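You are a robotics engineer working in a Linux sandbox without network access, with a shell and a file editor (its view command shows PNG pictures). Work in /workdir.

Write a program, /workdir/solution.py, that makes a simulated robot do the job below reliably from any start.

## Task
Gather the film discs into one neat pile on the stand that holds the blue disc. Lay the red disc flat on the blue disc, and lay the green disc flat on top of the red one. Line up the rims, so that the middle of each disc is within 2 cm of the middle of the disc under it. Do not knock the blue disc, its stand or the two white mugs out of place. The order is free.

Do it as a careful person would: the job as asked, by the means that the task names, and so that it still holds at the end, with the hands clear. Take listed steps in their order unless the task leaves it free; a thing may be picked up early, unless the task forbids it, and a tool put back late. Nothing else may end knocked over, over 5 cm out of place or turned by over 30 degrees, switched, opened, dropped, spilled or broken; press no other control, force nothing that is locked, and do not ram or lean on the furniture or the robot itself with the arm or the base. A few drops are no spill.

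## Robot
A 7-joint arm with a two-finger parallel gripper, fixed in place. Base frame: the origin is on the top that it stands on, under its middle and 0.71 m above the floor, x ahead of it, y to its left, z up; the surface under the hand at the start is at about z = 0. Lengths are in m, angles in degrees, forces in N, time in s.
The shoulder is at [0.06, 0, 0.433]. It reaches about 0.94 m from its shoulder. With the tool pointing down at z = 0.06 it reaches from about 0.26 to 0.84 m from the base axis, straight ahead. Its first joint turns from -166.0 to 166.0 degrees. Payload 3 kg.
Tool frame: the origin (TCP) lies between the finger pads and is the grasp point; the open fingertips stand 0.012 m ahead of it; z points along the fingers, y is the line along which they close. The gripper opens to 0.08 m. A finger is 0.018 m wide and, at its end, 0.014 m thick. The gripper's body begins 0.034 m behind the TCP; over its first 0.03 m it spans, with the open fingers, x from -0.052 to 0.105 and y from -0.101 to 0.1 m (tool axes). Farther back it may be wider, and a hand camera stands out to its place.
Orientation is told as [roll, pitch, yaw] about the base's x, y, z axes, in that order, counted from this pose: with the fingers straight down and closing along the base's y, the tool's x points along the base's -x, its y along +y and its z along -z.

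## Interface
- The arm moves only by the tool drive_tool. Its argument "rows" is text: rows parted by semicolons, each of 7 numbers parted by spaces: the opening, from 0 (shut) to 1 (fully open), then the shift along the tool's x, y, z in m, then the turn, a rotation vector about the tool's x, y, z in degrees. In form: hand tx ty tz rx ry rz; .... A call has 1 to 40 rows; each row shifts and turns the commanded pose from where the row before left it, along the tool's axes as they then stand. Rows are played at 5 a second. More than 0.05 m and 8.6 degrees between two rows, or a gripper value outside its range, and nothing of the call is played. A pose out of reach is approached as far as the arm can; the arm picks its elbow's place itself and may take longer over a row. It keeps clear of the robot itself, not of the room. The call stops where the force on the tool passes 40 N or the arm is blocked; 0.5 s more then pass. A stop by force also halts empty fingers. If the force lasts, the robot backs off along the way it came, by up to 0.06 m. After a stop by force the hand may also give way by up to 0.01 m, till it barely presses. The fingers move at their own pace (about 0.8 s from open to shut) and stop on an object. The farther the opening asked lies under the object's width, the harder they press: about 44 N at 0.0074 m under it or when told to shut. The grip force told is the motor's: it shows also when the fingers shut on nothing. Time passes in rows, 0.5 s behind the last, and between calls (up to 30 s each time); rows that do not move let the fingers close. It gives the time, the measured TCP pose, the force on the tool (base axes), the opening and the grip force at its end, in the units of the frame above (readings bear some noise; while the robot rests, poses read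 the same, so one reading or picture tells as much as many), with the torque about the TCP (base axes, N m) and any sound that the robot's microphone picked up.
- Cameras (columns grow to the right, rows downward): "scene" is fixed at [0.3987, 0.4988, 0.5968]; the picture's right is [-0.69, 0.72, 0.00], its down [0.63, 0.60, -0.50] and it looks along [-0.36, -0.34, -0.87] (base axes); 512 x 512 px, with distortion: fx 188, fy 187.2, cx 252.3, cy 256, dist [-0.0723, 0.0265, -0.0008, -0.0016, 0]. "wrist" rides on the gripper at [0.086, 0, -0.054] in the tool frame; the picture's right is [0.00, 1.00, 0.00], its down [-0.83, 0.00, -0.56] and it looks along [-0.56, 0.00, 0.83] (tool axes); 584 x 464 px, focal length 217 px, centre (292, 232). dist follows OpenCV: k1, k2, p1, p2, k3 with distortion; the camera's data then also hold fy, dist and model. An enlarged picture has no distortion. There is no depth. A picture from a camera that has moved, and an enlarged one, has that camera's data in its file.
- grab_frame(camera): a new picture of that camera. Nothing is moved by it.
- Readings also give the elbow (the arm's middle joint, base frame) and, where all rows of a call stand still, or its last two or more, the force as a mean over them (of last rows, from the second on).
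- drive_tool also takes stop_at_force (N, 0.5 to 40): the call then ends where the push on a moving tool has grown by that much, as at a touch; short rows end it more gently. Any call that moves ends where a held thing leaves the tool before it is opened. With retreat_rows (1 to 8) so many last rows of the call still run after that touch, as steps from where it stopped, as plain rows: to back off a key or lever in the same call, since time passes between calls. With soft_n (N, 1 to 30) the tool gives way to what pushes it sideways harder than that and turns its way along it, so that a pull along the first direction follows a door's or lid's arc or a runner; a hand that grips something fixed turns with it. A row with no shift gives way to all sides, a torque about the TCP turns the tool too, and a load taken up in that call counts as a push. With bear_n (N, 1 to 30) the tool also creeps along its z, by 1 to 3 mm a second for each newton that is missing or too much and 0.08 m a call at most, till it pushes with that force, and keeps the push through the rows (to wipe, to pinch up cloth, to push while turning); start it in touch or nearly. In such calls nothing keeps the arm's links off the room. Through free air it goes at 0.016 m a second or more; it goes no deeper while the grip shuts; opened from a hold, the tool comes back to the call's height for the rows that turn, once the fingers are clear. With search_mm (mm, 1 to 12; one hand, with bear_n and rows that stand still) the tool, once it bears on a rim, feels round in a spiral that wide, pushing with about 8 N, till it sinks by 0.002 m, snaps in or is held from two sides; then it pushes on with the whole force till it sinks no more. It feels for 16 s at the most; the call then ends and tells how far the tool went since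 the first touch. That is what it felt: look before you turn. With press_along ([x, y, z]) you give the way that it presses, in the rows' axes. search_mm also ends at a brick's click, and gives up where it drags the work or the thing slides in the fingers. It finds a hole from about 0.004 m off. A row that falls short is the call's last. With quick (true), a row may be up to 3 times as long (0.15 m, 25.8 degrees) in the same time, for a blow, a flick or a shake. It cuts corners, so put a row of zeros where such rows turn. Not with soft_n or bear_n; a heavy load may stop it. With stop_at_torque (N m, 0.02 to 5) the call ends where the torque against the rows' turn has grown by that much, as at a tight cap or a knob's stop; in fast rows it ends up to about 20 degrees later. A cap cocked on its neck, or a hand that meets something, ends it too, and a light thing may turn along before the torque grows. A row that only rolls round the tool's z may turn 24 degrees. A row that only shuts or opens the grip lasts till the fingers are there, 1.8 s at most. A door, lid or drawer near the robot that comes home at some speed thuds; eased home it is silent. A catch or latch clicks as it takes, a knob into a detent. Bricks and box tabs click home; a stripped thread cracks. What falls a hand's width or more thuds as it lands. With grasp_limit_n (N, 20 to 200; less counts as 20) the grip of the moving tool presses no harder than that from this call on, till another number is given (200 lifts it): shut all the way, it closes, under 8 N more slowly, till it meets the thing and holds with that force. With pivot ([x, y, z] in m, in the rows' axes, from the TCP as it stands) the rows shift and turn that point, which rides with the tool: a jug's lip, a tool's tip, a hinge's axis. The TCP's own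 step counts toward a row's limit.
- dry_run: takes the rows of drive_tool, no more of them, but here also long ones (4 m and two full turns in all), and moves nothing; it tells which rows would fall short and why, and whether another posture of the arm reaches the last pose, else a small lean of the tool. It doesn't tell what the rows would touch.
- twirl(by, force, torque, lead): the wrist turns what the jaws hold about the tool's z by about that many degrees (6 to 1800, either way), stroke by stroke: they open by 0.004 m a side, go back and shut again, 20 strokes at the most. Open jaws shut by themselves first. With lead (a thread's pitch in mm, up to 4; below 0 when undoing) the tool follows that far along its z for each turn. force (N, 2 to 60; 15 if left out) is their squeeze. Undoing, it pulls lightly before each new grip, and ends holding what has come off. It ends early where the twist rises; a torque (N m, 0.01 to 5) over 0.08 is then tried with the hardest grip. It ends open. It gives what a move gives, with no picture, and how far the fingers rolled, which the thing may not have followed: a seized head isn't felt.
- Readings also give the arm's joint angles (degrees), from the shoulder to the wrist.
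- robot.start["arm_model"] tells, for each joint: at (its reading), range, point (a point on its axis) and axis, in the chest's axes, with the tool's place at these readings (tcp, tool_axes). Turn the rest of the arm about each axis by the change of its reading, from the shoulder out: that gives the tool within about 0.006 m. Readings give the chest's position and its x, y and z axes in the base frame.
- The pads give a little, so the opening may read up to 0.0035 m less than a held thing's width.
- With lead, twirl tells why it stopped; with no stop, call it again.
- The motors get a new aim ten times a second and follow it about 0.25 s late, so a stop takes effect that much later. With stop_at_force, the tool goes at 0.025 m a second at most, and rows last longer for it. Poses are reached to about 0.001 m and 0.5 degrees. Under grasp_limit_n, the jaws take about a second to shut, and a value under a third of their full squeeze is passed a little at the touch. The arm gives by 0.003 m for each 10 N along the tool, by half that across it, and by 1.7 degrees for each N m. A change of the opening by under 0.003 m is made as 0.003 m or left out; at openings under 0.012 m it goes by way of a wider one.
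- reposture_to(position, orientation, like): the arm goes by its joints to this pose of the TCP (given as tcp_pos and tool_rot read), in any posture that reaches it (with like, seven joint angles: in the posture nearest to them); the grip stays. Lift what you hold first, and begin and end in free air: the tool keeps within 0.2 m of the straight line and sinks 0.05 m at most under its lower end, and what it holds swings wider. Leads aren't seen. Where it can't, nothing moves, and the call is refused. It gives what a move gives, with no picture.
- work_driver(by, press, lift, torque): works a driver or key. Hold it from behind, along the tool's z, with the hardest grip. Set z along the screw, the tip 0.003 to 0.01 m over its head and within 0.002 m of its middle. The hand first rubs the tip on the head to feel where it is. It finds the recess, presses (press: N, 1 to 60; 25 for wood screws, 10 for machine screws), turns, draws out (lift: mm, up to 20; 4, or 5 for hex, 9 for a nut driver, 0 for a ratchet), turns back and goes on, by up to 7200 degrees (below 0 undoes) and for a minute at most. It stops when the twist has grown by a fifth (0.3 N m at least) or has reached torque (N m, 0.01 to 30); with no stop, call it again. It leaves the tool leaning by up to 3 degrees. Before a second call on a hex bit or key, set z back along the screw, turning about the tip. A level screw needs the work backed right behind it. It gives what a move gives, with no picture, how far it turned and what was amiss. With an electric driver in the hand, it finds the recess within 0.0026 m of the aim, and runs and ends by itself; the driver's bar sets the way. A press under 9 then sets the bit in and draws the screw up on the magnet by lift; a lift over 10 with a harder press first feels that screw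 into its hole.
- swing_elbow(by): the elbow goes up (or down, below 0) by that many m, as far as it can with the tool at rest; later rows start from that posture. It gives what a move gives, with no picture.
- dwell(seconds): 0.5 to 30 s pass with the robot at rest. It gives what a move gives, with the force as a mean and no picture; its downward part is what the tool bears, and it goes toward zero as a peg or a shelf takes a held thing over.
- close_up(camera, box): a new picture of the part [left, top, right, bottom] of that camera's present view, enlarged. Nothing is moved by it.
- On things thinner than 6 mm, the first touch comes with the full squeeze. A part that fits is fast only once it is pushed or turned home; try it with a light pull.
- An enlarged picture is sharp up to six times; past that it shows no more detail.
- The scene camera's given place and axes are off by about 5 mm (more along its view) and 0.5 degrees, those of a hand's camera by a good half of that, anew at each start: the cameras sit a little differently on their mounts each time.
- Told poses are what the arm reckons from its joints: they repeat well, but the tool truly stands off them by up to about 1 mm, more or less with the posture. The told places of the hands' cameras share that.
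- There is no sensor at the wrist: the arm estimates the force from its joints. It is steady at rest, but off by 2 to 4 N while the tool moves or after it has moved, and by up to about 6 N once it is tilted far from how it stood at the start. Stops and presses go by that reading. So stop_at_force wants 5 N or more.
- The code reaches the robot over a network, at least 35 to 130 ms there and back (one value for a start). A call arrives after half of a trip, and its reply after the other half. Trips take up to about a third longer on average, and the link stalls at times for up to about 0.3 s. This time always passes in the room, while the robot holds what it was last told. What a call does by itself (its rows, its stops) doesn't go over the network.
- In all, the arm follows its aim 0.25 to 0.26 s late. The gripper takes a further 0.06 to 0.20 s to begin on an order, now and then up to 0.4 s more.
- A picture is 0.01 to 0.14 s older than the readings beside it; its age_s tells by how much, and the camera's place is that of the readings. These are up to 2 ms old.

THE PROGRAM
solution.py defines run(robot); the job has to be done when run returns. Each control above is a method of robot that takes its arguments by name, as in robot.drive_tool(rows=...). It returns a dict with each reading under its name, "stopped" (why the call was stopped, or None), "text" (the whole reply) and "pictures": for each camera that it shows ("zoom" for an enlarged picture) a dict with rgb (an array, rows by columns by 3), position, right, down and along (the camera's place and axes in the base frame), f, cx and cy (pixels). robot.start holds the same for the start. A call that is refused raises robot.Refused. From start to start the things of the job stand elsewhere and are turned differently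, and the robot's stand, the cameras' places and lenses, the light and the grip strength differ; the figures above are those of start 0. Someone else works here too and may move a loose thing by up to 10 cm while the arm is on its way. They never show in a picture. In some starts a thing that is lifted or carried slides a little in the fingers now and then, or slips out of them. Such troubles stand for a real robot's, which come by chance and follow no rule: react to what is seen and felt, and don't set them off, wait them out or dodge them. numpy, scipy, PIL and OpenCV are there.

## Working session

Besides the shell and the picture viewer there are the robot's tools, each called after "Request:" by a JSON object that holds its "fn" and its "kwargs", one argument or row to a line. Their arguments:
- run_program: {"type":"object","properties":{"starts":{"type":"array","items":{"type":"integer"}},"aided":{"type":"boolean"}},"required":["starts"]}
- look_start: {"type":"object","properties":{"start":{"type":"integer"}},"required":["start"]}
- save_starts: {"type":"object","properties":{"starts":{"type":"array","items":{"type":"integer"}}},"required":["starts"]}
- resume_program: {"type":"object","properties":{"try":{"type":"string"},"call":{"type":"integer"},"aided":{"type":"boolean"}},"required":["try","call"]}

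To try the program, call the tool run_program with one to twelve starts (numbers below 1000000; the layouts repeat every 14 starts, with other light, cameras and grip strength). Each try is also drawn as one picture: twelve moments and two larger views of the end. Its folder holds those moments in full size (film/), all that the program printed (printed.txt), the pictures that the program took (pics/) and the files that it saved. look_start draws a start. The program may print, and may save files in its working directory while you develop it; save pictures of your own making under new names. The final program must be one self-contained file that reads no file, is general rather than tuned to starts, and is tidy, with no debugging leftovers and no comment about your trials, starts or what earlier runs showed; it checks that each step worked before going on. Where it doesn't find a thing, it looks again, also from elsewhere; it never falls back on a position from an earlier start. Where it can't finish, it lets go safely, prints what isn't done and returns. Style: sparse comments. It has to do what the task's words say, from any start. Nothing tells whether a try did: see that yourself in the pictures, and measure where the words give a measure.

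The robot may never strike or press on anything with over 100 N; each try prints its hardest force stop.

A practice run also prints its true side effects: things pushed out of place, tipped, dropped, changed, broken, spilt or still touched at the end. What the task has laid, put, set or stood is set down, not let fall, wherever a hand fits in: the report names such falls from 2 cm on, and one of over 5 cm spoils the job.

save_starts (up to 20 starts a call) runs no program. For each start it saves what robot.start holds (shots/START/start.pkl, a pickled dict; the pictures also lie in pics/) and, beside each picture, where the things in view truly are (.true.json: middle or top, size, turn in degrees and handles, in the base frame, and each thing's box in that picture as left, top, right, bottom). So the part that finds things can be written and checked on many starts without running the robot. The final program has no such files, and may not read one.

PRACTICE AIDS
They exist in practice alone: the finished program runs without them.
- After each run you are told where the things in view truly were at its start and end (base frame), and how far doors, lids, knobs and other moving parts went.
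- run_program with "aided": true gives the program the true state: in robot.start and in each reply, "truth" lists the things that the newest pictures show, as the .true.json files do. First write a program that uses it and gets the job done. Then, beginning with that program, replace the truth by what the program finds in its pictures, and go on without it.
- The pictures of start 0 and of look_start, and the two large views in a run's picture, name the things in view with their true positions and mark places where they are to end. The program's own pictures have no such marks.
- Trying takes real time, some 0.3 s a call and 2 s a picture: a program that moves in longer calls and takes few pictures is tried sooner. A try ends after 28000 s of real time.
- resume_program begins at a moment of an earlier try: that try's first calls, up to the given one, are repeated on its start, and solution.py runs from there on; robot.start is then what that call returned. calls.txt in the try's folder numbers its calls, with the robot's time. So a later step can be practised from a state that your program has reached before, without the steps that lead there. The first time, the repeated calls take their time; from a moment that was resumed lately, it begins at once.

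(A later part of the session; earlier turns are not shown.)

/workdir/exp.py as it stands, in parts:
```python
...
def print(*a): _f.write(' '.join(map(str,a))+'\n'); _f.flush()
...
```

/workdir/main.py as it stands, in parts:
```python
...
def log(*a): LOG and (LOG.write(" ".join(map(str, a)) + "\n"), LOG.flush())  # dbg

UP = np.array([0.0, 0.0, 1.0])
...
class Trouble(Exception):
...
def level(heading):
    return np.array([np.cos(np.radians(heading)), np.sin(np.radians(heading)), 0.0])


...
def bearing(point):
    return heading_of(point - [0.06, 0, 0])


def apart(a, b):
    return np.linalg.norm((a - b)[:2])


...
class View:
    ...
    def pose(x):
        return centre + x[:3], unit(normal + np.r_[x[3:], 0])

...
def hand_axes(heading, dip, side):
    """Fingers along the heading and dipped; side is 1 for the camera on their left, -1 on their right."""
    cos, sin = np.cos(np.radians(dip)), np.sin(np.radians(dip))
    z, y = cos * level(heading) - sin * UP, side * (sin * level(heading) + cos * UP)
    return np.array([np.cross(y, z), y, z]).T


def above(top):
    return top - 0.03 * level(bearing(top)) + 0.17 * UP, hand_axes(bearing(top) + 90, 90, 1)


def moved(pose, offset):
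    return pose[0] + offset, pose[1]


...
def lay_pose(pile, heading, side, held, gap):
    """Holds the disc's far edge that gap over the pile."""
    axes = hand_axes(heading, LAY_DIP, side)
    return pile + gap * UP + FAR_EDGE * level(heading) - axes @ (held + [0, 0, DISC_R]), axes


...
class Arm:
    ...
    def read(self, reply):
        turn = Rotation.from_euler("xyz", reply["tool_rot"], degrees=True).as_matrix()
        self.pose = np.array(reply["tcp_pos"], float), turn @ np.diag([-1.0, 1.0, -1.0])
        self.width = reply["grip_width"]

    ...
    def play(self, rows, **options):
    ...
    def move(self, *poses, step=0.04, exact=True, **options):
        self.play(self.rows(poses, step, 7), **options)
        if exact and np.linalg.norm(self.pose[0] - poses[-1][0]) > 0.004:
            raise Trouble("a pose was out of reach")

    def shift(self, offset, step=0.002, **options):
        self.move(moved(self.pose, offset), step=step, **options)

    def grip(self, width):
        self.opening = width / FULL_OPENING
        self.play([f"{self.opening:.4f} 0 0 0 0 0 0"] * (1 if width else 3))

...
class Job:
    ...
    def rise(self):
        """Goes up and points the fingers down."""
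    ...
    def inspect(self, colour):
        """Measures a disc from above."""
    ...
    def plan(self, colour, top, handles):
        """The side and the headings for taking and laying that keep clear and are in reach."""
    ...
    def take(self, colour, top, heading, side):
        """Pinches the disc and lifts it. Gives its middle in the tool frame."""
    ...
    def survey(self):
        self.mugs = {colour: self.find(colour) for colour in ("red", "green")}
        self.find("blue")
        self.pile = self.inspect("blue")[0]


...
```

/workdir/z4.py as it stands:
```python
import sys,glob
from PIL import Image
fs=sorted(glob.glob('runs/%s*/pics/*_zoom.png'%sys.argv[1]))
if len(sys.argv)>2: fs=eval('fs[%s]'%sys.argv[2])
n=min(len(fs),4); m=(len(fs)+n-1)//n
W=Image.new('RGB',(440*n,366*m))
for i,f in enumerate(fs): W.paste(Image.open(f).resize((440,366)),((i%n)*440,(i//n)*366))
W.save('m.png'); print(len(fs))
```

View /workdir/m.png

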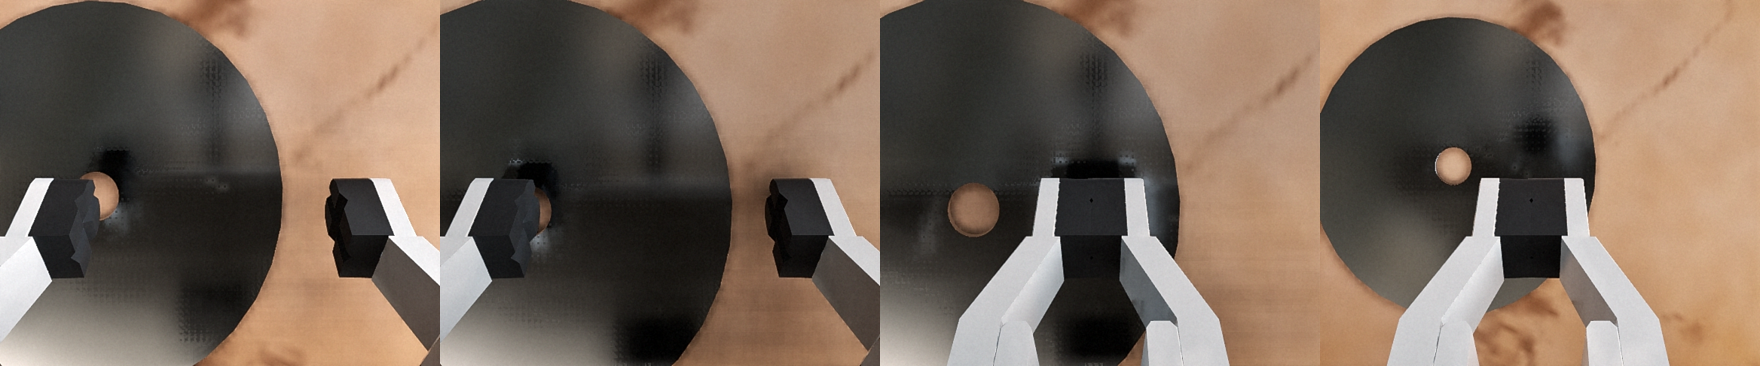

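```bash
cd /workdir; cat > e_hook.py <<'E'

def discs(reply):
    return [(np.array(t["centre"]), t["tilt"], t["yaw"]) for t in reply.get("truth") or [] if t["name"] == "film disc"]

def run(robot):
    np.set_printoptions(precision=1)
    arm = Arm(robot)
    def state(tag=None):
        r = robot.grab_frame(camera="wrist")
        d = sorted(discs(r), key=lambda d: np.linalg.norm(d[0] - arm.pose[0]))
        if tag: print(tag, "w %.1f" % (arm.width * 1000), "F", arm.reply["force"], arm.reply["grasp_force"], d[0][0] * 1000, d[0][1:])
        return d
    arm.move(moved(arm.pose, 0.001 * UP))
    c = [d for d in state("start") if d[0][2] < 0.02][0][0]
    b = bearing(c)
    ahead, left = level(b), level(b + 90)
    W = 0.064
    for lean in np.radians([40]):
        z = -np.sin(lean) * ahead - np.cos(lean) * UP
        axes = np.array([np.cross(left, z), left, z]).T
        tip = np.array([0.009 * -np.sign(axes[2, 0]), 0, 0.012])
        first = True
        for inner, dx in ((0.1, 0), (-0.03, 0), (0.005, 0), (0.006, 0), (0.007, 0), (0.008, 0), (0.006, 0.002), (0.006, -0.002), (0.006, 0.004), (0.006, -0.004)):
            arm.opening = W / 0.08
            goal = np.r_[c[:2], 0] + dx * ahead + (inner + W / 2) * left - axes @ tip, axes
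            if first: arm.move(moved(goal, 0.1 * UP))
            first = False
            arm.move(moved(goal, 0.008 * UP), step=0.01)
            arm.move(moved(goal, 0.006 * UP))
            try:
                arm.move(moved(goal, -0.008 * UP), step=0.001, stop_at_force=8)
            except Trouble as t:
                pass
            p = arm.pose[0] + axes @ tip - W / 2 * left
            c0 = c
            c = state()[0][0]
            print("%.0f" % np.degrees(lean), inner, dx, "tip z %.1f" % (p[2] * 1000), "F", arm.reply["force"], "rel %.1f %.1f" % ((p - c) @ left * 1000, (p - c) @ ahead * 1000), "moved", (c - c0) * 1000)
            arm.shift(0.008 * UP, step=0.004)
E
cat main.py e_hook.py > solution.py
```

```text
(no output)
```

Request:
{"fn": "resume_program", "kwargs": {
  "try": "013_start40",
  "call": 35,
  "aided": true
}}

```text
start 40: the program crashed; ended at 60 s after 22 calls; force stops 0; side effects: disc tipped; disc is still touched; picture: runs/019_start40/film.png
truly, at the start (base frame, m): film disc middle [0.123, 0.726, 0.096], turned -45.0 degrees; film disc middle [0.509, 0.552, 0.023], turned -45.0 degrees; film disc middle [0.587, 0.262, 0.096], turned -45.0 degrees
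truly, at the end (base frame, m): 
start w 80.1 F [0.4, -2.4, -0.2] 0.1 [260. 524.   1.] (180, 38.0)
40 0.1 0 tip z 0.4 F [-0.8, -1.7, 1.1] rel 99.9 0.6 moved [0. 0. 0.]
40 -0.03 0 tip z 1.7 F [0.8, -1.8, 1.1] rel -29.1 0.0 moved [1. 0. 0.]
40 0.005 0 tip z 0.9 F [-0.4, -2.6, 3.4] rel 5.5 1.0 moved [0. 0. 0.]
Traceback (most recent call last):
  File "solution.py", line 718, in run
    c = state()[0][0]
        ~~~~~~~^^^
IndexError: list index out of range
```

```bash
cd /workdir; python - <<'E'
s=open('e_hook.py').read()
s=s.replace("""            p = arm.pose[0] + axes @ tip - W / 2 * left
            c0 = c
            c = state()[0][0]
""","""            arm.play([f"{arm.opening} 0 0 0 0 0 0"] * 10, bear_n=8, press_along=list(-UP @ arm.pose[1]))
            p = arm.pose[0] + arm.pose[1] @ tip - W / 2 * arm.pose[1][:, 1]
            F = arm.reply["force"]
            arm.shift(0.03 * UP, step=0.004)
            c0 = c
            c = state()[0][0]
""").replace("""            arm.shift(0.008 * UP, step=0.004)\n""","").replace('''"F", arm.reply["force"], "rel''','''"F", F, "rel''')
open('e_hook.py','w').write(s)
E
cat main.py e_hook.py > solution.py
```

```text
(no output)
```

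Request:
{"fn": "resume_program", "kwargs": {
  "try": "013_start40",
  "call": 35,
  "aided": true
}}

```text
start 40: the program crashed; ended at 66 s after 21 calls; force stops 0; side effects: disc tipped; picture: runs/020_start40/film.png
truly, at the start (base frame, m): film disc middle [0.123, 0.726, 0.096], turned -45.0 degrees; film disc middle [0.509, 0.552, 0.023], turned -45.0 degrees; film disc middle [0.587, 0.262, 0.096], turned -45.0 degrees
truly, at the end (base frame, m): 
start w 80.1 F [0.4, -2.4, -0.2] 0.1 [260. 524.   1.] (180, 38.0)
40 0.1 0 tip z 0.2 F [-1.3, -6.0, 9.2] rel 99.9 0.9 moved [0. 0. 0.]
40 -0.03 0 tip z 1.5 F [0.8, -4.2, 8.1] rel -28.9 0.7 moved [1. 0. 0.]
Traceback (most recent call last):
  File "solution.py", line 721, in run
    c = state()[0][0]
        ~~~~~~~^^^
IndexError: list index out of range
```

```bash
cd /workdir; python - <<'E'
s=open('e_hook.py').read()
s=s.replace("arm.shift(0.03 * UP, step=0.004)","arm.shift(0.01 * UP, step=0.004); arm.shift(0.06 * UP + 0.02 * ahead, step=0.03)").replace("c = state()[0][0]","c = ([d[0] for d in state() if d[0][2] < 0.02] + [c])[0]")
open('e_hook.py','w').write(s)
E
cat main.py e_hook.py > solution.py
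```

```text
(no output)
```

Request:
{"fn": "resume_program", "kwargs": {
  "try": "013_start40",
  "call": 35,
  "aided": true
}}

```text
start 40: the program crashed; ended at 108 s after 50 calls; force stops 0; side effects: disc tipped; picture: runs/021_start40/film.png
truly, at the start (base frame, m): film disc middle [0.123, 0.726, 0.096], turned -45.0 degrees; film disc middle [0.509, 0.552, 0.023], turned -45.0 degrees; film disc middle [0.587, 0.262, 0.096], turned -45.0 degrees
truly, at the end (base frame, m): 
start w 80.1 F [0.4, -2.4, -0.2] 0.1 [260. 524.   1.] (180, 38.0)
40 0.1 0 tip z 0.2 F [-1.3, -6.0, 9.2] rel 99.9 0.9 moved [0. 0. 0.]
40 -0.03 0 tip z 1.5 F [1.3, -5.0, 9.5] rel -30.1 1.2 moved [0. 0. 0.]
40 0.005 0 tip z 0.8 F [-0.8, -2.6, 8.3] rel 4.9 0.8 moved [0. 0. 0.]
40 0.006 0 tip z 0.1 F [-0.9, -5.6, 6.2] rel 6.2 -0.1 moved [0. 0. 0.]
40 0.007 0 tip z 0.2 F [-1.1, -6.2, 7.3] rel 6.5 -0.5 moved [0. 1. 0.]
40 0.008 0 tip z 1.5 F [1.4, -1.7, 7.5] rel 8.9 0.6 moved [1. 0. 0.]
Traceback (most recent call last):
  File "solution.py", line 719, in run
    arm.shift(0.01 * UP, step=0.004); arm.shift(0.06 * UP + 0.02 * ahead, step=0.03)
    ~~~~~~~~~^^^^^^^^^^^^^^^^^^^^^^^
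  File "solution.py", line 413, in shift
    self.move(moved(self.pose, offset), step=step, **options)
    ~~~~~~~~~^^^^^^^^^^^^^^^^^^^^^^^^^^^^^^^^^^^^^^^^^^^^^^^^
  File "solution.py", line 410, in move
    raise Trouble("a pose was out of reach")
<run_path>.Trouble: a pose was out of reach
```

```bash
cd /workdir; cat > e_hook.py <<'E'

def discs(reply):
    return [(np.array(t["centre"]), t["tilt"], t["yaw"]) for t in reply.get("truth") or [] if t["name"] == "film disc"]

def run(robot):
    np.set_printoptions(precision=1)
    arm = Arm(robot)
    def state(tag=None, cam="wrist"):
        r = robot.grab_frame(camera=cam)
        d = sorted(discs(r), key=lambda d: np.linalg.norm(d[0] - arm.pose[0])) or [(np.zeros(3),)]
        if tag: print(tag, "z %.1f" % (arm.pose[0][2] * 1000), "w %.1f" % (arm.width * 1000), "F", arm.reply["force"], arm.reply["grasp_force"], d[0][0] * 1000, d[0][1:])
        return d
    arm.move(moved(arm.pose, 0.001 * UP))
    c = [d for d in state("start") if d[0][2] < 0.02][0][0]
    b = bearing(c)
    ahead, left = level(b), level(b + 90)
    W = 0.06
    lean = np.radians(35)
    z = -np.sin(lean) * ahead - np.cos(lean) * UP
    axes = np.array([np.cross(left, z), left, z]).T
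    tip = np.array([0.009 * -np.sign(axes[2, 0]), 0, 0.012])
    inner, dx = 0.0062, -0.0005
    arm.opening = W / 0.08
    goal = np.r_[c[:2], 0] + dx * ahead + (inner + W / 2) * left - axes @ tip, axes
    arm.move(moved(goal, 0.1 * UP))
    arm.move(moved(goal, 0.008 * UP), step=0.01)
    arm.move(moved(goal, 0.006 * UP))
    try:
        arm.move(moved(goal, -0.008 * UP), step=0.001, stop_at_force=8)
    except Trouble as t:
        pass
    print("tip z", (arm.pose[0] + axes @ tip)[2] * 1000)
    robot.close_up(camera="wrist", box=[172, 200, 412, 400])
    arm.opening = 0
    arm.play(["0 0 0 0 0 0 0"], grasp_limit_n=20)
    state("shut", "scene")
    robot.close_up(camera="wrist", box=[172, 200, 412, 400])
    try:
        arm.shift(0.02 * UP, step=0.003)
        state("lift", "scene")
        robot.close_up(camera="wrist", box=[172, 200, 412, 400])
        arm.shift(0.12 * UP, step=0.02)
        state("lift", "scene")
        arm.move(moved(arm.pose, -0.1 * left), step=0.02)
        robot.dwell(seconds=5)
    except Trouble as t:
        print(t)
    state("lift", "scene")
    robot.close_up(camera="wrist", box=[172, 200, 412, 400])
E
cat main.py e_hook.py > solution.py
```

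```text
(no output)
```

Request:
{"fn": "resume_program", "kwargs": {
  "try": "013_start40",
  "call": 35,
  "aided": true
}}

```text
start 40: the program ran to its end; ended at 44 s after 13 calls; force stops 0; side effects: disc tipped; picture: runs/022_start40/film.png
truly, at the start (base frame, m): film disc middle [0.123, 0.726, 0.096], turned -45.0 degrees; film disc middle [0.509, 0.552, 0.023], turned -45.0 degrees; film disc middle [0.587, 0.262, 0.096], turned -45.0 degrees
truly, at the end (base frame, m): film disc middle [0.256, 0.523, 0.001], turned 36.0 degrees; film disc middle [0.509, 0.552, 0.023], turned -45.0 degrees; film disc middle [0.587, 0.262, 0.096], turned -45.0 degrees; mug middle [0.135, 0.738, 0.048], turned 45.0 degrees; first disc stand middle [0.509, 0.552, 0.017], turned -45.0 degrees
start z 351.5 w 80.1 F [0.4, -2.4, -0.2] 0.1 [260. 524.   1.] (180, 38.0)
tip z 0.3079875413726837
shut z 15.3 w 48.6 F [1.1, -1.6, 1.0] 17.5 [256. 524.   1.] (180, 37.0)
the arm was stopped (stopped in row 5: the held thing left the tool; the commanded pose is now the measured one)
lift z 28.6 w 30.8 F [0.1, -0.8, -0.1] 0.1 [256. 523.   1.] (180, 36.0)
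```

```bash
cd /workdir; python z4.py 022
```

```text
3
```

View /workdir/m.png

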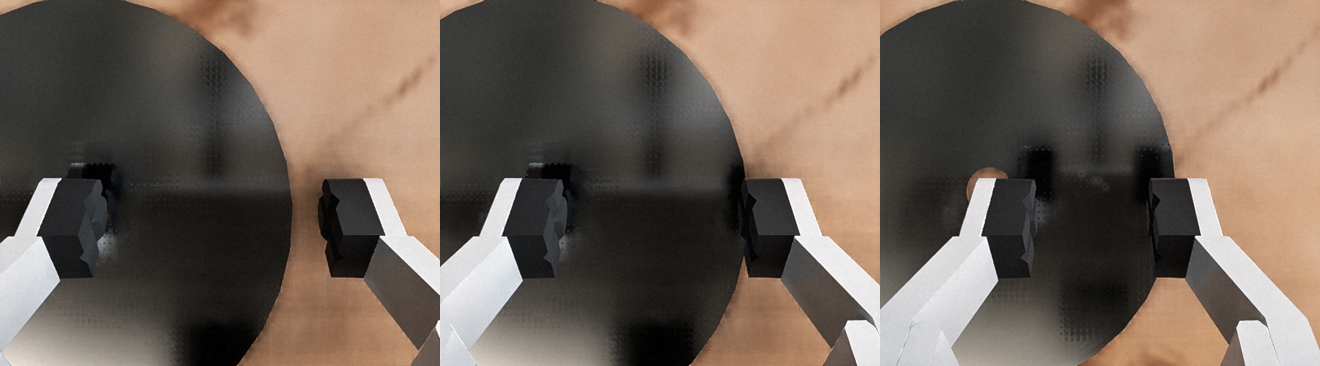

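```bash
cd /workdir; cat > e_hook.py <<'E'

def discs(reply):
    return [(np.array(t["centre"]), t["tilt"], t["yaw"]) for t in reply.get("truth") or [] if t["name"] == "film disc"]

def run(robot):
    np.set_printoptions(precision=1)
    arm = Arm(robot)
    last = [np.array([0.26, 0.524, 0.001]), 180, 0]
    def state(cam="scene"):
        for cam in ("scene", "wrist"):
            d = [d for d in discs(robot.grab_frame(camera=cam)) if apart(d[0], last[0]) < 0.08]
            if d:
                last[:] = d[0]
                return last
        return last[0], "?", "?"
    arm.move(moved(arm.pose, 0.001 * UP))
    first = True
    for lean, width, turn in VARIANTS:
        c = state()[0]
        b = bearing(c) + turn
        ahead, left = level(b), level(b + 90)
        W = 0.06
        z = -np.sin(np.radians(lean)) * ahead - np.cos(np.radians(lean)) * UP
        axes = np.array([np.cross(left, z), left, z]).T
        tip = np.array([0.009 * -np.sign(axes[2, 0]), 0, 0.012])
        inner, dx = 0.0062, -0.0005 + 0.001 * (1 / np.tan(np.radians(lean)) - np.tan(np.radians(lean))) * 0
        arm.opening = W / 0.08
        goal = np.r_[c[:2], 0] + dx * ahead + (inner + W / 2) * left - axes @ tip, axes
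        arm.move(moved(goal, (0.1 if first else 0.03) * UP))
        first = False
        arm.move(moved(goal, 0.008 * UP), step=0.01)
        arm.move(moved(goal, 0.006 * UP))
        try:
            arm.move(moved(goal, -0.008 * UP), step=0.001, stop_at_force=8)
        except Trouble as t:
            pass
        out = ["lean %d width %.1f turn %d" % (lean, width * 1000, turn), "tip z %.1f" % ((arm.pose[0] + axes @ tip)[2] * 1000)]
        arm.opening = width / 0.08
        arm.play([f"{arm.opening} 0 0 0 0 0 0"] * 4, grasp_limit_n=20)
        out.append("w %.1f f %.1f" % (arm.width * 1000, arm.reply["grasp_force"]))
        z0 = arm.pose[0][2]
        try:
            for dz in (0.002, 0.004, 0.014):
                arm.shift(dz * UP, step=0.001)
                d = state()
                out.append("| up %.1f w %.1f f %.1f z %.0f t %s" % ((arm.pose[0][2] - z0) * 1000, arm.width * 1000, arm.reply["grasp_force"], d[0][2] * 1000, d[1]))
            arm.shift(-0.019 * UP)
        except Trouble as t:
            out.append("LOST at %.1f" % ((arm.pose[0][2] - z0) * 1000))
        print(*out)
        arm.grip(0.056)
        arm.shift(0.04 * UP, step=0.01)

VARIANTS = [(35, 0.051, 0), (35, 0.0495, 0), (45, 0.0495, 0), (22, 0.0495, 0), (22, 0, 0), (45, 0, 0), (35, 0.051, 18), (35, 0, 18)]
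E
cat main.py e_hook.py > solution.py
```

```text
(no output)
```

Request:
{"fn": "resume_program", "kwargs": {
  "try": "013_start40",
  "call": 35,
  "aided": true
}}

```text
start 40: the program ran to its end; ended at 185 s after 127 calls; force stops 0; side effects: disc tipped; picture: runs/023_start40/film.png
truly, at the start (base frame, m): film disc middle [0.123, 0.726, 0.096], turned -45.0 degrees; film disc middle [0.509, 0.552, 0.023], turned -45.0 degrees; film disc middle [0.587, 0.262, 0.096], turned -45.0 degrees
truly, at the end (base frame, m): film disc middle [0.238, 0.523, 0.001], turned 34.0 degrees; film disc middle [0.509, 0.552, 0.023], turned -45.0 degrees; film disc middle [0.587, 0.262, 0.096], turned -45.0 degrees; first disc stand middle [0.509, 0.552, 0.017], turned -45.0 degrees
lean 35 width 51.0 turn 0 tip z 0.5 w 51.1 f 0.1 | up 2.1 w 51.1 f 0.1 z 1 t 180 | up 5.9 w 51.1 f 0.0 z 1 t 180 | up 19.8 w 51.1 f 0.0 z 1 t 180
lean 35 width 49.5 turn 0 tip z 0.4 w 49.3 f 1.3 | up 1.9 w 49.3 f 1.0 z 3 t 180 | up 5.9 w 49.3 f 1.0 z 7 t 180 | up 20.2 w 49.3 f 1.8 z 21 t 180
lean 45 width 49.5 turn 0 tip z 1.5 w 49.3 f 0.0 | up 1.3 w 49.3 f 0.0 z 21 t ? | up 5.7 w 49.3 f 0.0 z 21 t ? | up 20.0 w 49.3 f 0.0 z 21 t ?
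lean 22 width 49.5 turn 0 tip z 1.0 w 49.3 f 0.4 | up 2.1 w 49.3 f 0.1 z 21 t ? | up 5.4 w 49.3 f 0.2 z 21 t ? | up 19.7 w 49.3 f 0.0 z 21 t ?
lean 22 width 0.0 turn 0 tip z 0.5 w 48.3 f 17.0 | up 2.5 w 48.3 f 17.1 z 3 t 180 | up 6.0 w 48.3 f 17.0 z 7 t 180 LOST at 9.6
lean 45 width 0.0 turn 0 tip z 0.2 w 48.6 f 17.9 | up 2.1 w 48.6 f 17.2 z 3 t 180 | up 6.7 w 48.6 f 17.4 z 7 t 180 | up 20.9 w 48.6 f 17.5 z 22 t 180
lean 35 width 51.0 turn 18 tip z 1.0 w 51.4 f 0.0 | up 0.9 w 51.4 f 0.2 z 1 t 180 | up 5.3 w 51.4 f 0.0 z 1 t 180 | up 19.3 w 51.4 f 0.1 z 1 t 180
lean 35 width 0.0 turn 18 tip z 1.1 w 0.0 f 10.1 | up 0.7 w 0.0 f 10.7 z 1 t 180 | up 5.1 w 0.0 f 10.3 z 1 t 180 | up 19.0 w 0.0 f 10.5 z 1 t 180
```

```bash
cd /workdir; cat > e_hook.py <<'E'

def discs(reply):
    return [(np.array(t["centre"]), t["tilt"], t["yaw"]) for t in reply.get("truth") or [] if t["name"] == "film disc"]

def run(robot):
    np.set_printoptions(precision=1)
    arm = Arm(robot)
    last = [np.array([0.26, 0.524, 0.001]), 180, 0]
    def state(cam="scene"):
        for cam in ("scene", "wrist"):
            d = [d for d in discs(robot.grab_frame(camera=cam)) if apart(d[0], last[0]) < 0.1]
            if d:
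                last[:] = d[0]
                return last
        return last[0], "?", "?"
    arm.move(moved(arm.pose, 0.001 * UP))
    for lean, inner, dx, roll, turn in VARIANTS:
        arm.move(above(last[0] * [1, 1, 0]))
        c = state()[0]
        b = bearing(c) + turn
        ahead, left = level(b), level(b + 90)
        W = 0.064
        z = -np.sin(np.radians(lean)) * ahead - np.cos(np.radians(lean)) * UP
        axes = np.array([np.cross(left, z), left, z]).T
        tip = np.array([-0.009, -W / 2, 0.012])
        rolled = Rotation.from_rotvec(-np.radians(roll) * ahead).as_matrix() @ axes
        arm.opening = W / 0.08
        goal = np.r_[c[:2], 0] + dx * 1e-3 * ahead + inner * 1e-3 * left - rolled @ tip, rolled
        arm.move(moved(goal, 0.03 * UP))
        arm.move(moved(goal, 0.006 * UP), step=0.01)
        arm.move(moved(goal, -0.002 * UP), step=0.002, exact=False)
        tips = lambda: "%.1f/%.1f" % tuple((arm.pose[0] + arm.pose[1] @ [-0.009, s * arm.width / 2, 0.012])[2] * 1000 for s in (-1, 1))
        out = ["lean %d inner %.1f dx %.1f roll %.1f turn %d" % (lean, inner, dx, roll, turn), "tips", tips(), "F %.0f" % arm.reply["force"][2]]
        arm.opening = 0
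        arm.play([f"{arm.opening} 0 0 0 0 0 0"] * 1, grasp_limit_n=20)
        out.append("w %.1f f %.1f" % (arm.width * 1000, arm.reply["grasp_force"]))
        if roll and arm.width > 0.04:
            arm.opening = (arm.width + 0.003) / 0.08
            arm.play([f"{arm.opening} 0 0 0 0 0 0"] * 2)
            arm.move((np.r_[arm.pose[0][:2], -0.002 - (axes @ tip)[2]], axes), exact=False)
            arm.opening = 0
            arm.play([f"{arm.opening} 0 0 0 0 0 0"] * 1, grasp_limit_n=20)
            out.append("again " + tips() + " w %.1f" % (arm.width * 1000))
        z0, t0 = arm.pose[0][2], arm.reply["clock"]
        p0 = arm.pose
        try:
            if arm.width > 0.04:
                arm.move(moved(p0, 0.012 * UP), step=0.004)
                for k in (1, -1, 1, -1, 1):
                    arm.move(moved(p0, 0.012 * UP + 0.06 * k * ahead), step=0.03)
                arm.move(moved(p0, 0.012 * UP), step=0.03)
                d = state()
                out.append("| t %.1f w %.1f z %.0f t %s" % (arm.reply["clock"] - t0, arm.width * 1000, d[0][2] * 1000, d[1]))
                arm.move(moved(p0, 0.001 * UP), step=0.004)
        except Trouble as t:
            out.append("LOST at %.1f s" % (arm.reply["clock"] - t0))
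        print(*out)
        arm.grip(0.053)
        arm.shift(0.04 * UP, step=0.01)

VARIANTS = [(45, 6.5, 0, 0, 0), (45, 6.5, 0, 0, 9), (45, 6.5, 0, 0, 18), (45, 6.5, 2, 0, -9), (45, 6.5, -2, 0, 0), (45, 3, 0, 0, 0), (45, 3, 0, 1.2, 0), (45, 0, 0, 1.2, 9), (45, 3, 2, 1.2, 18), (45, 3, -2, 1.2, -9)]
E
cat main.py e_hook.py > solution.py
```

```text
(no output)
```

Request:
{"fn": "resume_program", "kwargs": {
  "try": "013_start40",
  "call": 35,
  "aided": true
}}

```text
start 40: the program crashed; ended at 78 s after 33 calls; force stops 0; side effects: disc tipped; picture: runs/024_start40/film.png
truly, at the start (base frame, m): film disc middle [0.123, 0.726, 0.096], turned -45.0 degrees; film disc middle [0.509, 0.552, 0.023], turned -45.0 degrees; film disc middle [0.587, 0.262, 0.096], turned -45.0 degrees
truly, at the end (base frame, m): film disc middle [0.249, 0.574, 0.001], turned 32.0 degrees; film disc middle [0.509, 0.552, 0.023], turned -45.0 degrees; film disc middle [0.587, 0.262, 0.096], turned -45.0 degrees; mug middle [0.135, 0.738, 0.048], turned 45.0 degrees; first disc stand middle [0.509, 0.552, 0.017], turned -45.0 degrees
lean 45 inner 6.5 dx 0.0 roll 0.0 turn 0 tips 0.4/0.4 F 7 w 48.6 f 17.4 LOST at 2.4 s
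lean 45 inner 6.5 dx 0.0 roll 0.0 turn 9 tips 1.4/0.9 F 8 w 0.7 f 1.7
lean 45 inner 6.5 dx 0.0 roll 0.0 turn 18 tips 1.4/0.9 F 8 w 0.0 f 4.6
Traceback (most recent call last):
  File "solution.py", line 712, in run
    arm.move(moved(goal, 0.006 * UP), step=0.01)
    ~~~~~~~~^^^^^^^^^^^^^^^^^^^^^^^^^^^^^^^^^^^^
  File "solution.py", line 410, in move
    raise Trouble("a pose was out of reach")
<run_path>.Trouble: a pose was out of reach
```

```bash
cd /workdir; cat > e_hook.py <<'E'

def discs(reply):
    return [(np.array(t["centre"]), t["tilt"], t["yaw"]) for t in reply.get("truth") or [] if t["name"] == "film disc"]

def run(robot):
    np.set_printoptions(precision=1)
    arm = Arm(robot)
    last = [np.array([0.26, 0.524, 0.001]), 180, 0]
    def state(cam="scene"):
        for cam in ("scene", "wrist"):
            d = [d for d in discs(robot.grab_frame(camera=cam)) if apart(d[0], last[0]) < 0.1]
            if d:
                last[:] = d[0]
                return last
        return last[0], "?", "?"
    def shake(out, ahead):
        t0, p0 = arm.reply["clock"], arm.pose
        try:
            arm.move(moved(p0, 0.012 * UP), step=0.004)
            for k in (1, -1, 1, -1, 1):
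                arm.move(moved(p0, 0.012 * UP + 0.06 * k * ahead), step=0.03, exact=False)
            arm.move(moved(p0, 0.012 * UP), step=0.03)
            d = state()
            out.append("| t %.1f w %.1f z %.0f t %s" % (arm.reply["clock"] - t0, arm.width * 1000, d[0][2] * 1000, d[1]))
            arm.move(moved(p0, 0.001 * UP), step=0.004)
        except Trouble as t:
            out.append("LOST at %.1f s" % (arm.reply["clock"] - t0))
    tips = lambda: "%.1f/%.1f" % tuple((arm.pose[0] + arm.pose[1] @ [-0.009, s * arm.width / 2, 0.012])[2] * 1000 for s in (-1, 1))
    arm.move(moved(arm.pose, 0.001 * UP))
    for turn in CHORDS:
        arm.move(above(last[0] * [1, 1, 0]))
        c = state()[0]
        b = bearing(c) + turn
        axes = hand_axes(b + 90, 90, 1)
        arm.opening = 1
        goal = np.r_[c[:2], 0.012] + 0.056 * level(b), axes
        arm.move(moved(goal, 0.01 * UP))
        arm.move(moved(goal, -0.002 * UP), step=0.002, exact=False)
        out = ["chord", turn, "yaw", last[2], tips(), "F %.0f" % arm.reply["force"][2]]
        arm.opening = 0
        arm.play([f"{arm.opening} 0 0 0 0 0 0"] * 1, grasp_limit_n=20)
        out.append("w %.1f f %.1f" % (arm.width * 1000, arm.reply["grasp_force"]))
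        if arm.width > 0.04:
            shake(out, level(b + 90))
        print(*out)
        arm.grip(0.08)
        arm.shift(0.04 * UP, step=0.01)
    for lean, inner, dx, roll, turn, slack in VARIANTS:
        arm.move(above(last[0] * [1, 1, 0]))
        c = state()[0]
        b = bearing(c) + turn
        ahead, left = level(b), level(b + 90)
        W = 0.064
        z = -np.sin(np.radians(lean)) * ahead - np.cos(np.radians(lean)) * UP
        axes = np.array([np.cross(left, z), left, z]).T
        tip = np.array([-0.009, -W / 2, 0.012])
        rolled = Rotation.from_rotvec(-np.radians(roll) * ahead).as_matrix() @ axes
        arm.opening = W / 0.08
        goal = np.r_[c[:2], 0] + dx * 1e-3 * ahead + inner * 1e-3 * left - rolled @ tip, rolled
        arm.move(moved(goal, 0.03 * UP), exact=False)
        arm.move(moved(goal, 0.006 * UP), step=0.01, exact=False)
        arm.move(moved(goal, -0.002 * UP), step=0.002, exact=False)
        out = ["lean %d inner %.1f dx %.1f roll %.1f turn %d" % (lean, inner, dx, roll, turn), "tips", tips(), "F %.0f" % arm.reply["force"][2]]
        arm.opening = 0
        arm.play([f"{arm.opening} 0 0 0 0 0 0"] * 1, grasp_limit_n=20)
        out.append("w %.1f f %.1f" % (arm.width * 1000, arm.reply["grasp_force"]))
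        if arm.width > 0.04:
            w = arm.width
            arm.grip(w + 0.004)
            arm.move((np.r_[arm.pose[0][:2], -0.002 - (axes @ tip)[2]], axes), exact=False)
            arm.grip(w + slack * 1e-3)
            out.append("again " + tips() + " w %.1f f %.1f" % (arm.width * 1000, arm.reply["grasp_force"]))
            shake(out, left)
        print(*out)
        arm.grip(0.053)
        arm.shift(0.04 * UP, step=0.01)

CHORDS = [0, 12, 24]
VARIANTS = [(45, 4, 0, 1.2, 40, 0.6), (45, 4, 0, 1.2, 49, 0.6), (45, 4, 0, 1.2, 58, 0.4), (45, 4, 0, 2, 67, 0.4), (45, 4, 0, 2, 40, 0.2), (45, 4, 0, 2, 49, 0.8)]
E
cat main.py e_hook.py > solution.py
```

```text
(no output)
```

Request:
{"fn": "resume_program", "kwargs": {
  "try": "013_start40",
  "call": 35,
  "aided": true
}}

```text
start 40: the program crashed; ended at 79 s after 31 calls; force stops 1, the hardest at 40 N; side effects: disc tipped; disc is still touched; picture: runs/025_start40/film.png
truly, at the start (base frame, m): film disc middle [0.123, 0.726, 0.096], turned -45.0 degrees; film disc middle [0.509, 0.552, 0.023], turned -45.0 degrees; film disc middle [0.587, 0.262, 0.096], turned -45.0 degrees
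truly, at the end (base frame, m): film disc middle [0.275, 0.517, 0.001], turned 33.0 degrees; film disc middle [0.509, 0.552, 0.023], turned -45.0 degrees; film disc middle [0.587, 0.262, 0.096], turned -45.0 degrees; mug middle [0.135, 0.738, 0.048], turned 45.0 degrees; first disc stand middle [0.509, 0.552, 0.017], turned -45.0 degrees; mug middle [0.599, 0.275, 0.048], turned 45.0 degrees
chord 0 yaw 38.0 0.2/0.2 F 7 w 0.0 f 0.4
chord 12 yaw 38.0 0.2/0.2 F 9 w 0.0 f 0.2
chord 24 yaw 38.0 0.3/0.3 F 5 w 0.0 f 0.0
Traceback (most recent call last):
  File "solution.py", line 747, in run
    arm.play([f"{arm.opening} 0 0 0 0 0 0"] * 1, grasp_limit_n=20)
    ~~~~~~~~^^^^^^^^^^^^^^^^^^^^^^^^^^^^^^^^^^^^^^^^^^^^^^^^^^^^^^
  File "solution.py", line 405, in play
    raise Trouble(f"the arm was stopped ({reply['stopped']})")
<run_path>.Trouble: the arm was stopped (stopped in row 1: the force on the tool passed its limit at 40 N (the readings are from after the stop); the commanded pose is now the measured one)
```

```bash
cd /workdir; python - <<'E'
s=open('e_hook.py').read()
i=s.index("    for lean, inner, dx, roll, turn, slack in VARIANTS:")
s=s[:i]+'''    for lean, inner, dx, roll, turn, slack in VARIANTS:
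      try:
        arm.move(above(last[0] * [1, 1, 0]))
        c = state()[0]
        b = bearing(c) + turn
        ahead, left = level(b), level(b + 90)
        W = 0.064
        z = -np.sin(np.radians(lean)) * ahead - np.cos(np.radians(lean)) * UP
        axes = np.array([np.cross(left, z), left, z]).T
        tip = np.array([-0.009, -W / 2, 0.012])
        rolled = Rotation.from_rotvec(-np.radians(roll) * ahead).as_matrix() @ axes
        arm.opening = W / 0.08
        goal = np.r_[c[:2], 0] + dx * 1e-3 * ahead + inner * 1e-3 * left - rolled @ tip, rolled
        arm.move(moved(goal, 0.03 * UP), exact=False)
        arm.move(moved(goal, 0.006 * UP), step=0.01, exact=False)
        arm.move(moved(goal, 0.004 * UP), step=0.01, exact=False)
        out = ["lean %d inner %.1f dx %.1f roll %.1f turn %d" % (lean, inner, dx, roll, turn), "err", (arm.pose[0] - goal[0]) * 1000, tips()]
        arm.move(moved(goal, 0.0 * UP), step=0.002, exact=False)
        out += ["tips", tips(), "F", arm.reply["force"]]
        arm.opening = 0
        arm.play([f"{arm.opening} 0 0 0 0 0 0"] * 1, grasp_limit_n=20)
        out += [tips(), "w %.1f f %.1f" % (arm.width * 1000, arm.reply["grasp_force"]), arm.reply["force"]]
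        if arm.width > 0.04:
            w = arm.width
            arm.grip(w + 0.004)
            arm.move((np.r_[arm.pose[0][:2], -0.0005 - (axes @ tip)[2]], axes), exact=False)
            arm.grip(w + slack * 1e-3)
            out.append("again " + tips() + " w %.1f f %.1f" % (arm.width * 1000, arm.reply["grasp_force"]))
            shake(out, left)
      except Trouble as t:
        out.append(str(t)[:90])
      print(*out)
      arm.grip(0.053)
      arm.shift(0.04 * UP, step=0.01, exact=False)

CHORDS = []
VARIANTS = [(45, 6.5, 0, 0, 40, 0.6), (45, 5, 0, 1.2, 40, 0.6), (45, 5, 0, 1.2, 49, 0.6), (45, 5, 0, 1.2, 58, 0.4), (45, 5, 0, 2, 67, 0.4), (45, 5, 0, 2, 40, 0.2), (45, 5, 0, 2, 49, 0.8)]
'''
open('e_hook.py','w').write(s)
E
cat main.py e_hook.py > solution.py
```

```text
(no output)
```

Request:
{"fn": "resume_program", "kwargs": {
  "try": "013_start40",
  "call": 35,
  "aided": true
}}

```text
start 40: the program ran to its end; ended at 156 s after 90 calls; force stops 1, the hardest at 40 N; side effects: disc tipped; picture: runs/026_start40/film.png
truly, at the start (base frame, m): film disc middle [0.123, 0.726, 0.096], turned -45.0 degrees; film disc middle [0.509, 0.552, 0.023], turned -45.0 degrees; film disc middle [0.587, 0.262, 0.096], turned -45.0 degrees
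truly, at the end (base frame, m): film disc middle [0.349, 0.56, 0.001], turned 63.0 degrees; film disc middle [0.509, 0.552, 0.023], turned -45.0 degrees; film disc middle [0.587, 0.262, 0.096], turned -45.0 degrees; first disc stand middle [0.509, 0.552, 0.017], turned -45.0 degrees; mug middle [0.135, 0.738, 0.048], turned 45.0 degrees; mug middle [0.599, 0.275, 0.048], turned 45.0 degrees
lean 45 inner 6.5 dx 0.0 roll 0.0 turn 40 err [0.5 0.4 4.4] 4.3/4.4 tips 1.1/0.8 F [2.1, -1.3, 4.9] 0.2/0.2 w 48.6 f 17.8 [1.4, -1.6, 0.0] again 0.1/0.2 w 49.7 f 0.5 | t 9.3 w 49.7 z 1 t ?
lean 45 inner 5.0 dx 0.0 roll 1.2 turn 40 err [ 0.1 -0.1  4.2] 4.3/2.8 tips 1.3/0.3 F [1.2, -1.9, 2.2] 0.8/0.2 w 48.3 f 17.9 [0.5, -2.9, 2.3] again 0.2/0.3 w 49.3 f 1.7 | t 9.5 w 48.6 z 1 t 180
lean 45 inner 5.0 dx 0.0 roll 1.2 turn 49 err [-0.7  0.7  3.2] 3.0/2.1 tips 1.8/0.5 F [1.0, -2.4, 2.5] the arm was stopped (stopped in row 1: the force on the tool passed its limit at 40 N (the
lean 45 inner 5.0 dx 0.0 roll 1.2 turn 58 err [0.2 0.1 3.9] 3.9/2.6 tips 1.6/0.3 F [0.7, -2.6, 6.4] 1.5/1.4 w 0.3 f 0.9 [2.1, -0.4, 6.5]
lean 45 inner 5.0 dx 0.0 roll 2.0 turn 67 err [-0.9 -0.9  4. ] 3.9/1.8 tips 2.3/0.6 F [1.2, -4.8, 7.3] 1.3/1.2 w 0.3 f 0.0 [1.8, -2.8, 7.0]
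lean 45 inner 5.0 dx 0.0 roll 2.0 turn 40 err [ 0.2 -0.4  3.8] 3.8/1.6 tips 2.4/0.5 F [2.2, -2.3, 4.2] 1.6/1.6 w 0.0 f 5.6 [1.8, 0.0, 5.6]
lean 45 inner 5.0 dx 0.0 roll 2.0 turn 49 err [0. 0. 4.] 4.1/1.7 tips 2.2/0.3 F [0.7, -3.8, 6.4] 1.4/1.4 w 0.0 f 23.2 [1.3, -1.5, 7.9]
```

```bash
cd /workdir; cat > e_drop.py <<'E'

def run(robot):
    job = Job(robot)
    job.survey()
    top, normal = job.inspect("red")
    side, heading, lay = job.plan("red", top, [])
    held = job.take("red", top, heading, side)
    arm = job.arm
    spot = np.array([0.27, 0.45, 0.0])
    pose = lay_pose(spot, bearing(spot) - 45, side, held, 0.022)
    arm.move(moved(pose, 0.15 * UP), pose)
    arm.grip(0.06)
    arm.shift(-0.03 * level(bearing(spot) - 45))
    job.rise()
    robot.grab_frame(camera="wrist")
E
cat main.py e_drop.py > solution.py
```

```text
(no output)
```

Request:
{"fn": "run_program", "kwargs": {
  "starts": [52],
  "aided": true
}}

```text
start 52: the program ran to its end; ended at 30 s after 31 calls; force stops 0; side effects: none; picture: runs/027_start52/film.png
truly, at the start (base frame, m): film disc middle [0.036, 0.812, 0.096], turned -45.0 degrees; film disc middle [0.474, 0.587, 0.023], turned -45.0 degrees; film disc middle [0.551, 0.297, 0.096], turned -45.0 degrees; mug middle [0.049, 0.824, 0.048], turned 45.0 degrees
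truly, at the end (base frame, m): film disc middle [0.264, 0.448, 0.001], turned -70.0 degrees; film disc middle [0.474, 0.587, 0.023], turned -45.0 degrees; film disc middle [0.551, 0.297, 0.096], turned -45.0 degrees; first disc stand middle [0.474, 0.587, 0.017], turned -45.0 degrees
```

```bash
cd /workdir; cat > e_hook.py <<'E'

def discs(reply):
    return [(np.array(t["centre"]), t["tilt"], t["yaw"]) for t in reply.get("truth") or [] if t["name"] == "film disc"]

def run(robot):
    np.set_printoptions(precision=1)
    arm = Arm(robot)
    last = [np.array([0.264, 0.448, 0.001]), 180, 0]
    def state(cam="scene"):
        for cam in ("scene", "wrist"):
            d = [d for d in discs(robot.grab_frame(camera=cam)) if apart(d[0], last[0]) < 0.15]
            if d:
                last[:] = d[0]
                return last
        return last[0], "?", "?"
    def shake(out, ahead):
        t0, p0 = arm.reply["clock"], arm.pose
        try:
            arm.move(moved(p0, 0.03 * UP), step=0.01)
            for k in (1, -1, 1, 0):
                d = state()
                out.append("| %.1fs w %.1f z %.0f/%.0f t %s" % (arm.reply["clock"] - t0, arm.width * 1000, d[0][2] * 1000, (arm.pose[0][2] - p0[0][2]) * 1000 + 1, d[1]))
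                arm.move(moved(p0, 0.03 * UP + 0.05 * k * ahead), step=0.02, exact=False)
            d = state()
            out.append("| %.1fs w %.1f z %.0f t %s" % (arm.reply["clock"] - t0, arm.width * 1000, d[0][2] * 1000, d[1]))
            arm.move(moved(p0, 0.001 * UP), step=0.01)
        except Trouble as t:
            out.append("LOST at %.1f s" % (arm.reply["clock"] - t0))
    tips = lambda: "%.1f/%.1f" % tuple((arm.pose[0] + arm.pose[1] @ [-0.009, s * arm.width / 2, 0.012])[2] * 1000 for s in (-1, 1))
    arm.move(moved(arm.pose, 0.001 * UP))
    for lean, turn, slack in VARIANTS:
      try:
        arm.move(above(last[0] * [1, 1, 0]))
        c = state()[0]
        b = bearing(c) + turn
        ahead, left = level(b), level(b + 90)
        W = 0.058
        z = -np.sin(np.radians(lean)) * ahead - np.cos(np.radians(lean)) * UP
        axes = np.array([np.cross(left, z), left, z]).T
        tip = np.array([-0.009, -W / 2, 0.012])
        arm.opening = W / 0.08
        out = ["lean %d turn %d slack %s yaw %s" % (lean, turn, slack, last[2])]
        for k, inner in enumerate((6.5, 7.5, 5.5, 8.5, 4.5)):
            goal = np.r_[c[:2], 0] + inner * 1e-3 * left - axes @ tip, axes
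            if k == 0: arm.move(moved(goal, 0.03 * UP), exact=False)
            arm.move(moved(goal, 0.006 * UP), step=0.01, exact=False)
            arm.move(moved(goal, 0.004 * UP), step=0.01, exact=False)
            arm.move(moved(goal, -0.001 * UP), step=0.002, exact=False)
            out.append(tips())
            if (arm.pose[0] + arm.pose[1] @ tip)[2] < 0.0007: break
            arm.shift(0.006 * UP)
        else:
            raise Trouble("no entry")
        arm.opening = 0
        arm.play([f"{arm.opening} 0 0 0 0 0 0"] * 1, grasp_limit_n=20)
        out += ["w %.1f f %.1f" % (arm.width * 1000, arm.reply["grasp_force"])]
        if arm.width > 0.04:
            w = arm.width
            if slack is not None:
                arm.grip(w + 0.004)
                arm.grip(w + slack * 1e-3)
                out.append("again " + tips() + " w %.1f f %.1f" % (arm.width * 1000, arm.reply["grasp_force"]))
            shake(out, left)
      except Trouble as t:
        out.append(str(t)[:90])
      print(*out)
      arm.grip(0.053)
      arm.shift(0.04 * UP, step=0.01, exact=False)

VARIANTS = [(45, 0, None), (45, 9, 0.5), (45, 18, None), (45, 27, 0.5), (35, 0, None), (35, 9, 0.5), (35, 18, 0.2), (52, 27, None)]
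E
cat main.py e_hook.py > solution.py
```

```text
(no output)
```

Request:
{"fn": "resume_program", "kwargs": {
  "try": "027_start52",
  "call": 30,
  "aided": true
}}

```text
start 52: the program ran to its end; ended at 194 s after 159 calls; force stops 0; side effects: none; picture: runs/028_start52/film.png
truly, at the start (base frame, m): film disc middle [0.036, 0.812, 0.096], turned -45.0 degrees; film disc middle [0.474, 0.587, 0.023], turned -45.0 degrees; film disc middle [0.551, 0.297, 0.096], turned -45.0 degrees; mug middle [0.049, 0.824, 0.048], turned 45.0 degrees
truly, at the end (base frame, m): film disc middle [0.234, 0.463, 0.001], turned -9.0 degrees; film disc middle [0.474, 0.587, 0.023], turned -45.0 degrees; film disc middle [0.551, 0.297, 0.096], turned -45.0 degrees; first disc stand middle [0.474, 0.587, 0.017], turned -45.0 degrees; mug middle [0.049, 0.824, 0.048], turned 45.0 degrees; mug middle [0.564, 0.31, 0.048], turned 45.0 degrees
lean 45 turn 0 slack None yaw -70.0 0.3/0.4 w 49.0 f 18.2 LOST at 1.0 s
lean 45 turn 9 slack 0.5 yaw -82.0 0.3/0.4 w 48.5 f 18.8 again 0.1/0.1 w 49.3 f 1.5 | 1.4s w 49.3 z 30/30 t 0 | 2.8s w 49.3 z 30/31 t 0 | 4.5s w 49.3 z 31/32 t 0 | 6.4s w 49.3 z 31/31 t 0 | 7.7s w 49.3 z 31 t 0
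lean 45 turn 18 slack None yaw -68.0 0.4/0.3 w 48.5 f 18.5 | 1.4s w 48.5 z 29/29 t 0 | 2.7s w 48.5 z 31/31 t 0 | 4.6s w 48.5 z 31/31 t 0 | 6.3s w 48.5 z 31/32 t 0 | 7.6s w 48.5 z 31 t 0
lean 45 turn 27 slack 0.5 yaw -60.0 0.2/0.2 w 48.5 f 18.7 again 0.2/0.2 w 49.5 f 0.4 | 1.4s w 49.3 z 1/30 t 0 | 2.7s w 49.3 z 1/31 t 0 | 4.5s w 49.3 z 1/31 t 0 | 6.2s w 49.3 z 1/30 t 0 | 7.5s w 49.3 z 1 t 0
lean 35 turn 0 slack None yaw -50.0 0.1/0.3 w 48.5 f 19.2 | 1.4s w 48.5 z 29/29 t 0 | 2.6s w 48.5 z 32/32 t 0 | 4.5s w 48.5 z 31/31 t 0 | 6.4s w 48.5 z 31/30 t 0 | 7.7s w 48.5 z 32 t 0
lean 35 turn 9 slack 0.5 yaw -39.0 0.3/0.3 w 48.5 f 18.5 again 0.0/0.0 w 49.5 f 0.0 | 1.4s w 49.5 z 1/30 t 0 | 2.7s w 49.5 z 1/32 t 0 | 4.4s w 49.5 z 1/31 t 0 | 6.0s w 49.5 z 1/31 t 0 | 7.3s w 49.5 z 1 t 0
lean 35 turn 18 slack 0.2 yaw -30.0 0.4/0.2 w 48.5 f 18.1 again 0.2/0.2 w 48.5 f 22.4 | 1.4s w 48.5 z 30/30 t 0 | 2.7s w 48.5 z 31/31 t 0 | 4.4s w 48.5 z 31/31 t 0 | 6.1s w 48.5 z 31/31 t 0 | 7.3s w 48.5 z 30 t 0
lean 52 turn 27 slack None yaw -23.0 0.3/0.3 w 48.5 f 19.5 | 1.4s w 48.5 z 29/29 t 0 | 2.7s w 48.5 z 32/32 t 0 | 4.6s w 48.5 z 30/30 t 0 | 6.5s w 48.5 z 31/31 t 0 | 7.7s w 48.5 z 31 t 0
```

```bash
cd /workdir; cat > drop.py <<'E'

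_play, _take = Arm.play, Job.take
DROP = {}
def take(self, colour, *a):
    held = _take(self, colour, *a)
    rng = np.random.default_rng(int(self.arm.robot.start["tcp_pos"][2] * 1e4) + int(self.arm.robot.start["pictures"]["wrist"]["rgb"].sum()))
    if not DROP and colour == ("red", "green")[rng.integers(2)]:
        DROP.update(at=rng.uniform(0.0, 1.0))
    return held
def play(self, rows, **options):
    if DROP.get("at") is not None:
        k = int(DROP["at"] * len(rows))
        DROP["at"] = None
        log("FAULT drop at row", k, "of", len(rows))
        rows = rows[:k] + ["0.16 " + r.split(" ", 1)[1] for r in rows[k:k + 3]]
        try:
            _play(self, rows, **options)
        except Trouble:
            pass
        self.grip(0)
        raise Trouble("dropped")
    _play(self, rows, **options)
Arm.play, Job.take = play, take
E
cat > stop.py <<'E'

_let_go = Job.let_go
def let_go(self):
    _let_go(self)
    self.rise()
    seen = {}
    for cam in ("scene", "wrist"):
        for t in self.arm.robot.grab_frame(camera=cam).get("truth") or []:
            if t["name"] == "film disc": seen[tuple(t["centre"])] = t["tilt"]
    print([(c, t) for c, t in seen.items() if not (t == 0 and c[2] in (0.096, 0.023, 0.024))])
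    raise SystemExit
Job.let_go = let_go
_run = run
def run(robot):
    try: _run(robot)
    except SystemExit: pass
E
cat main.py drop.py stop.py > solution.py
```

```text
(no output)
```

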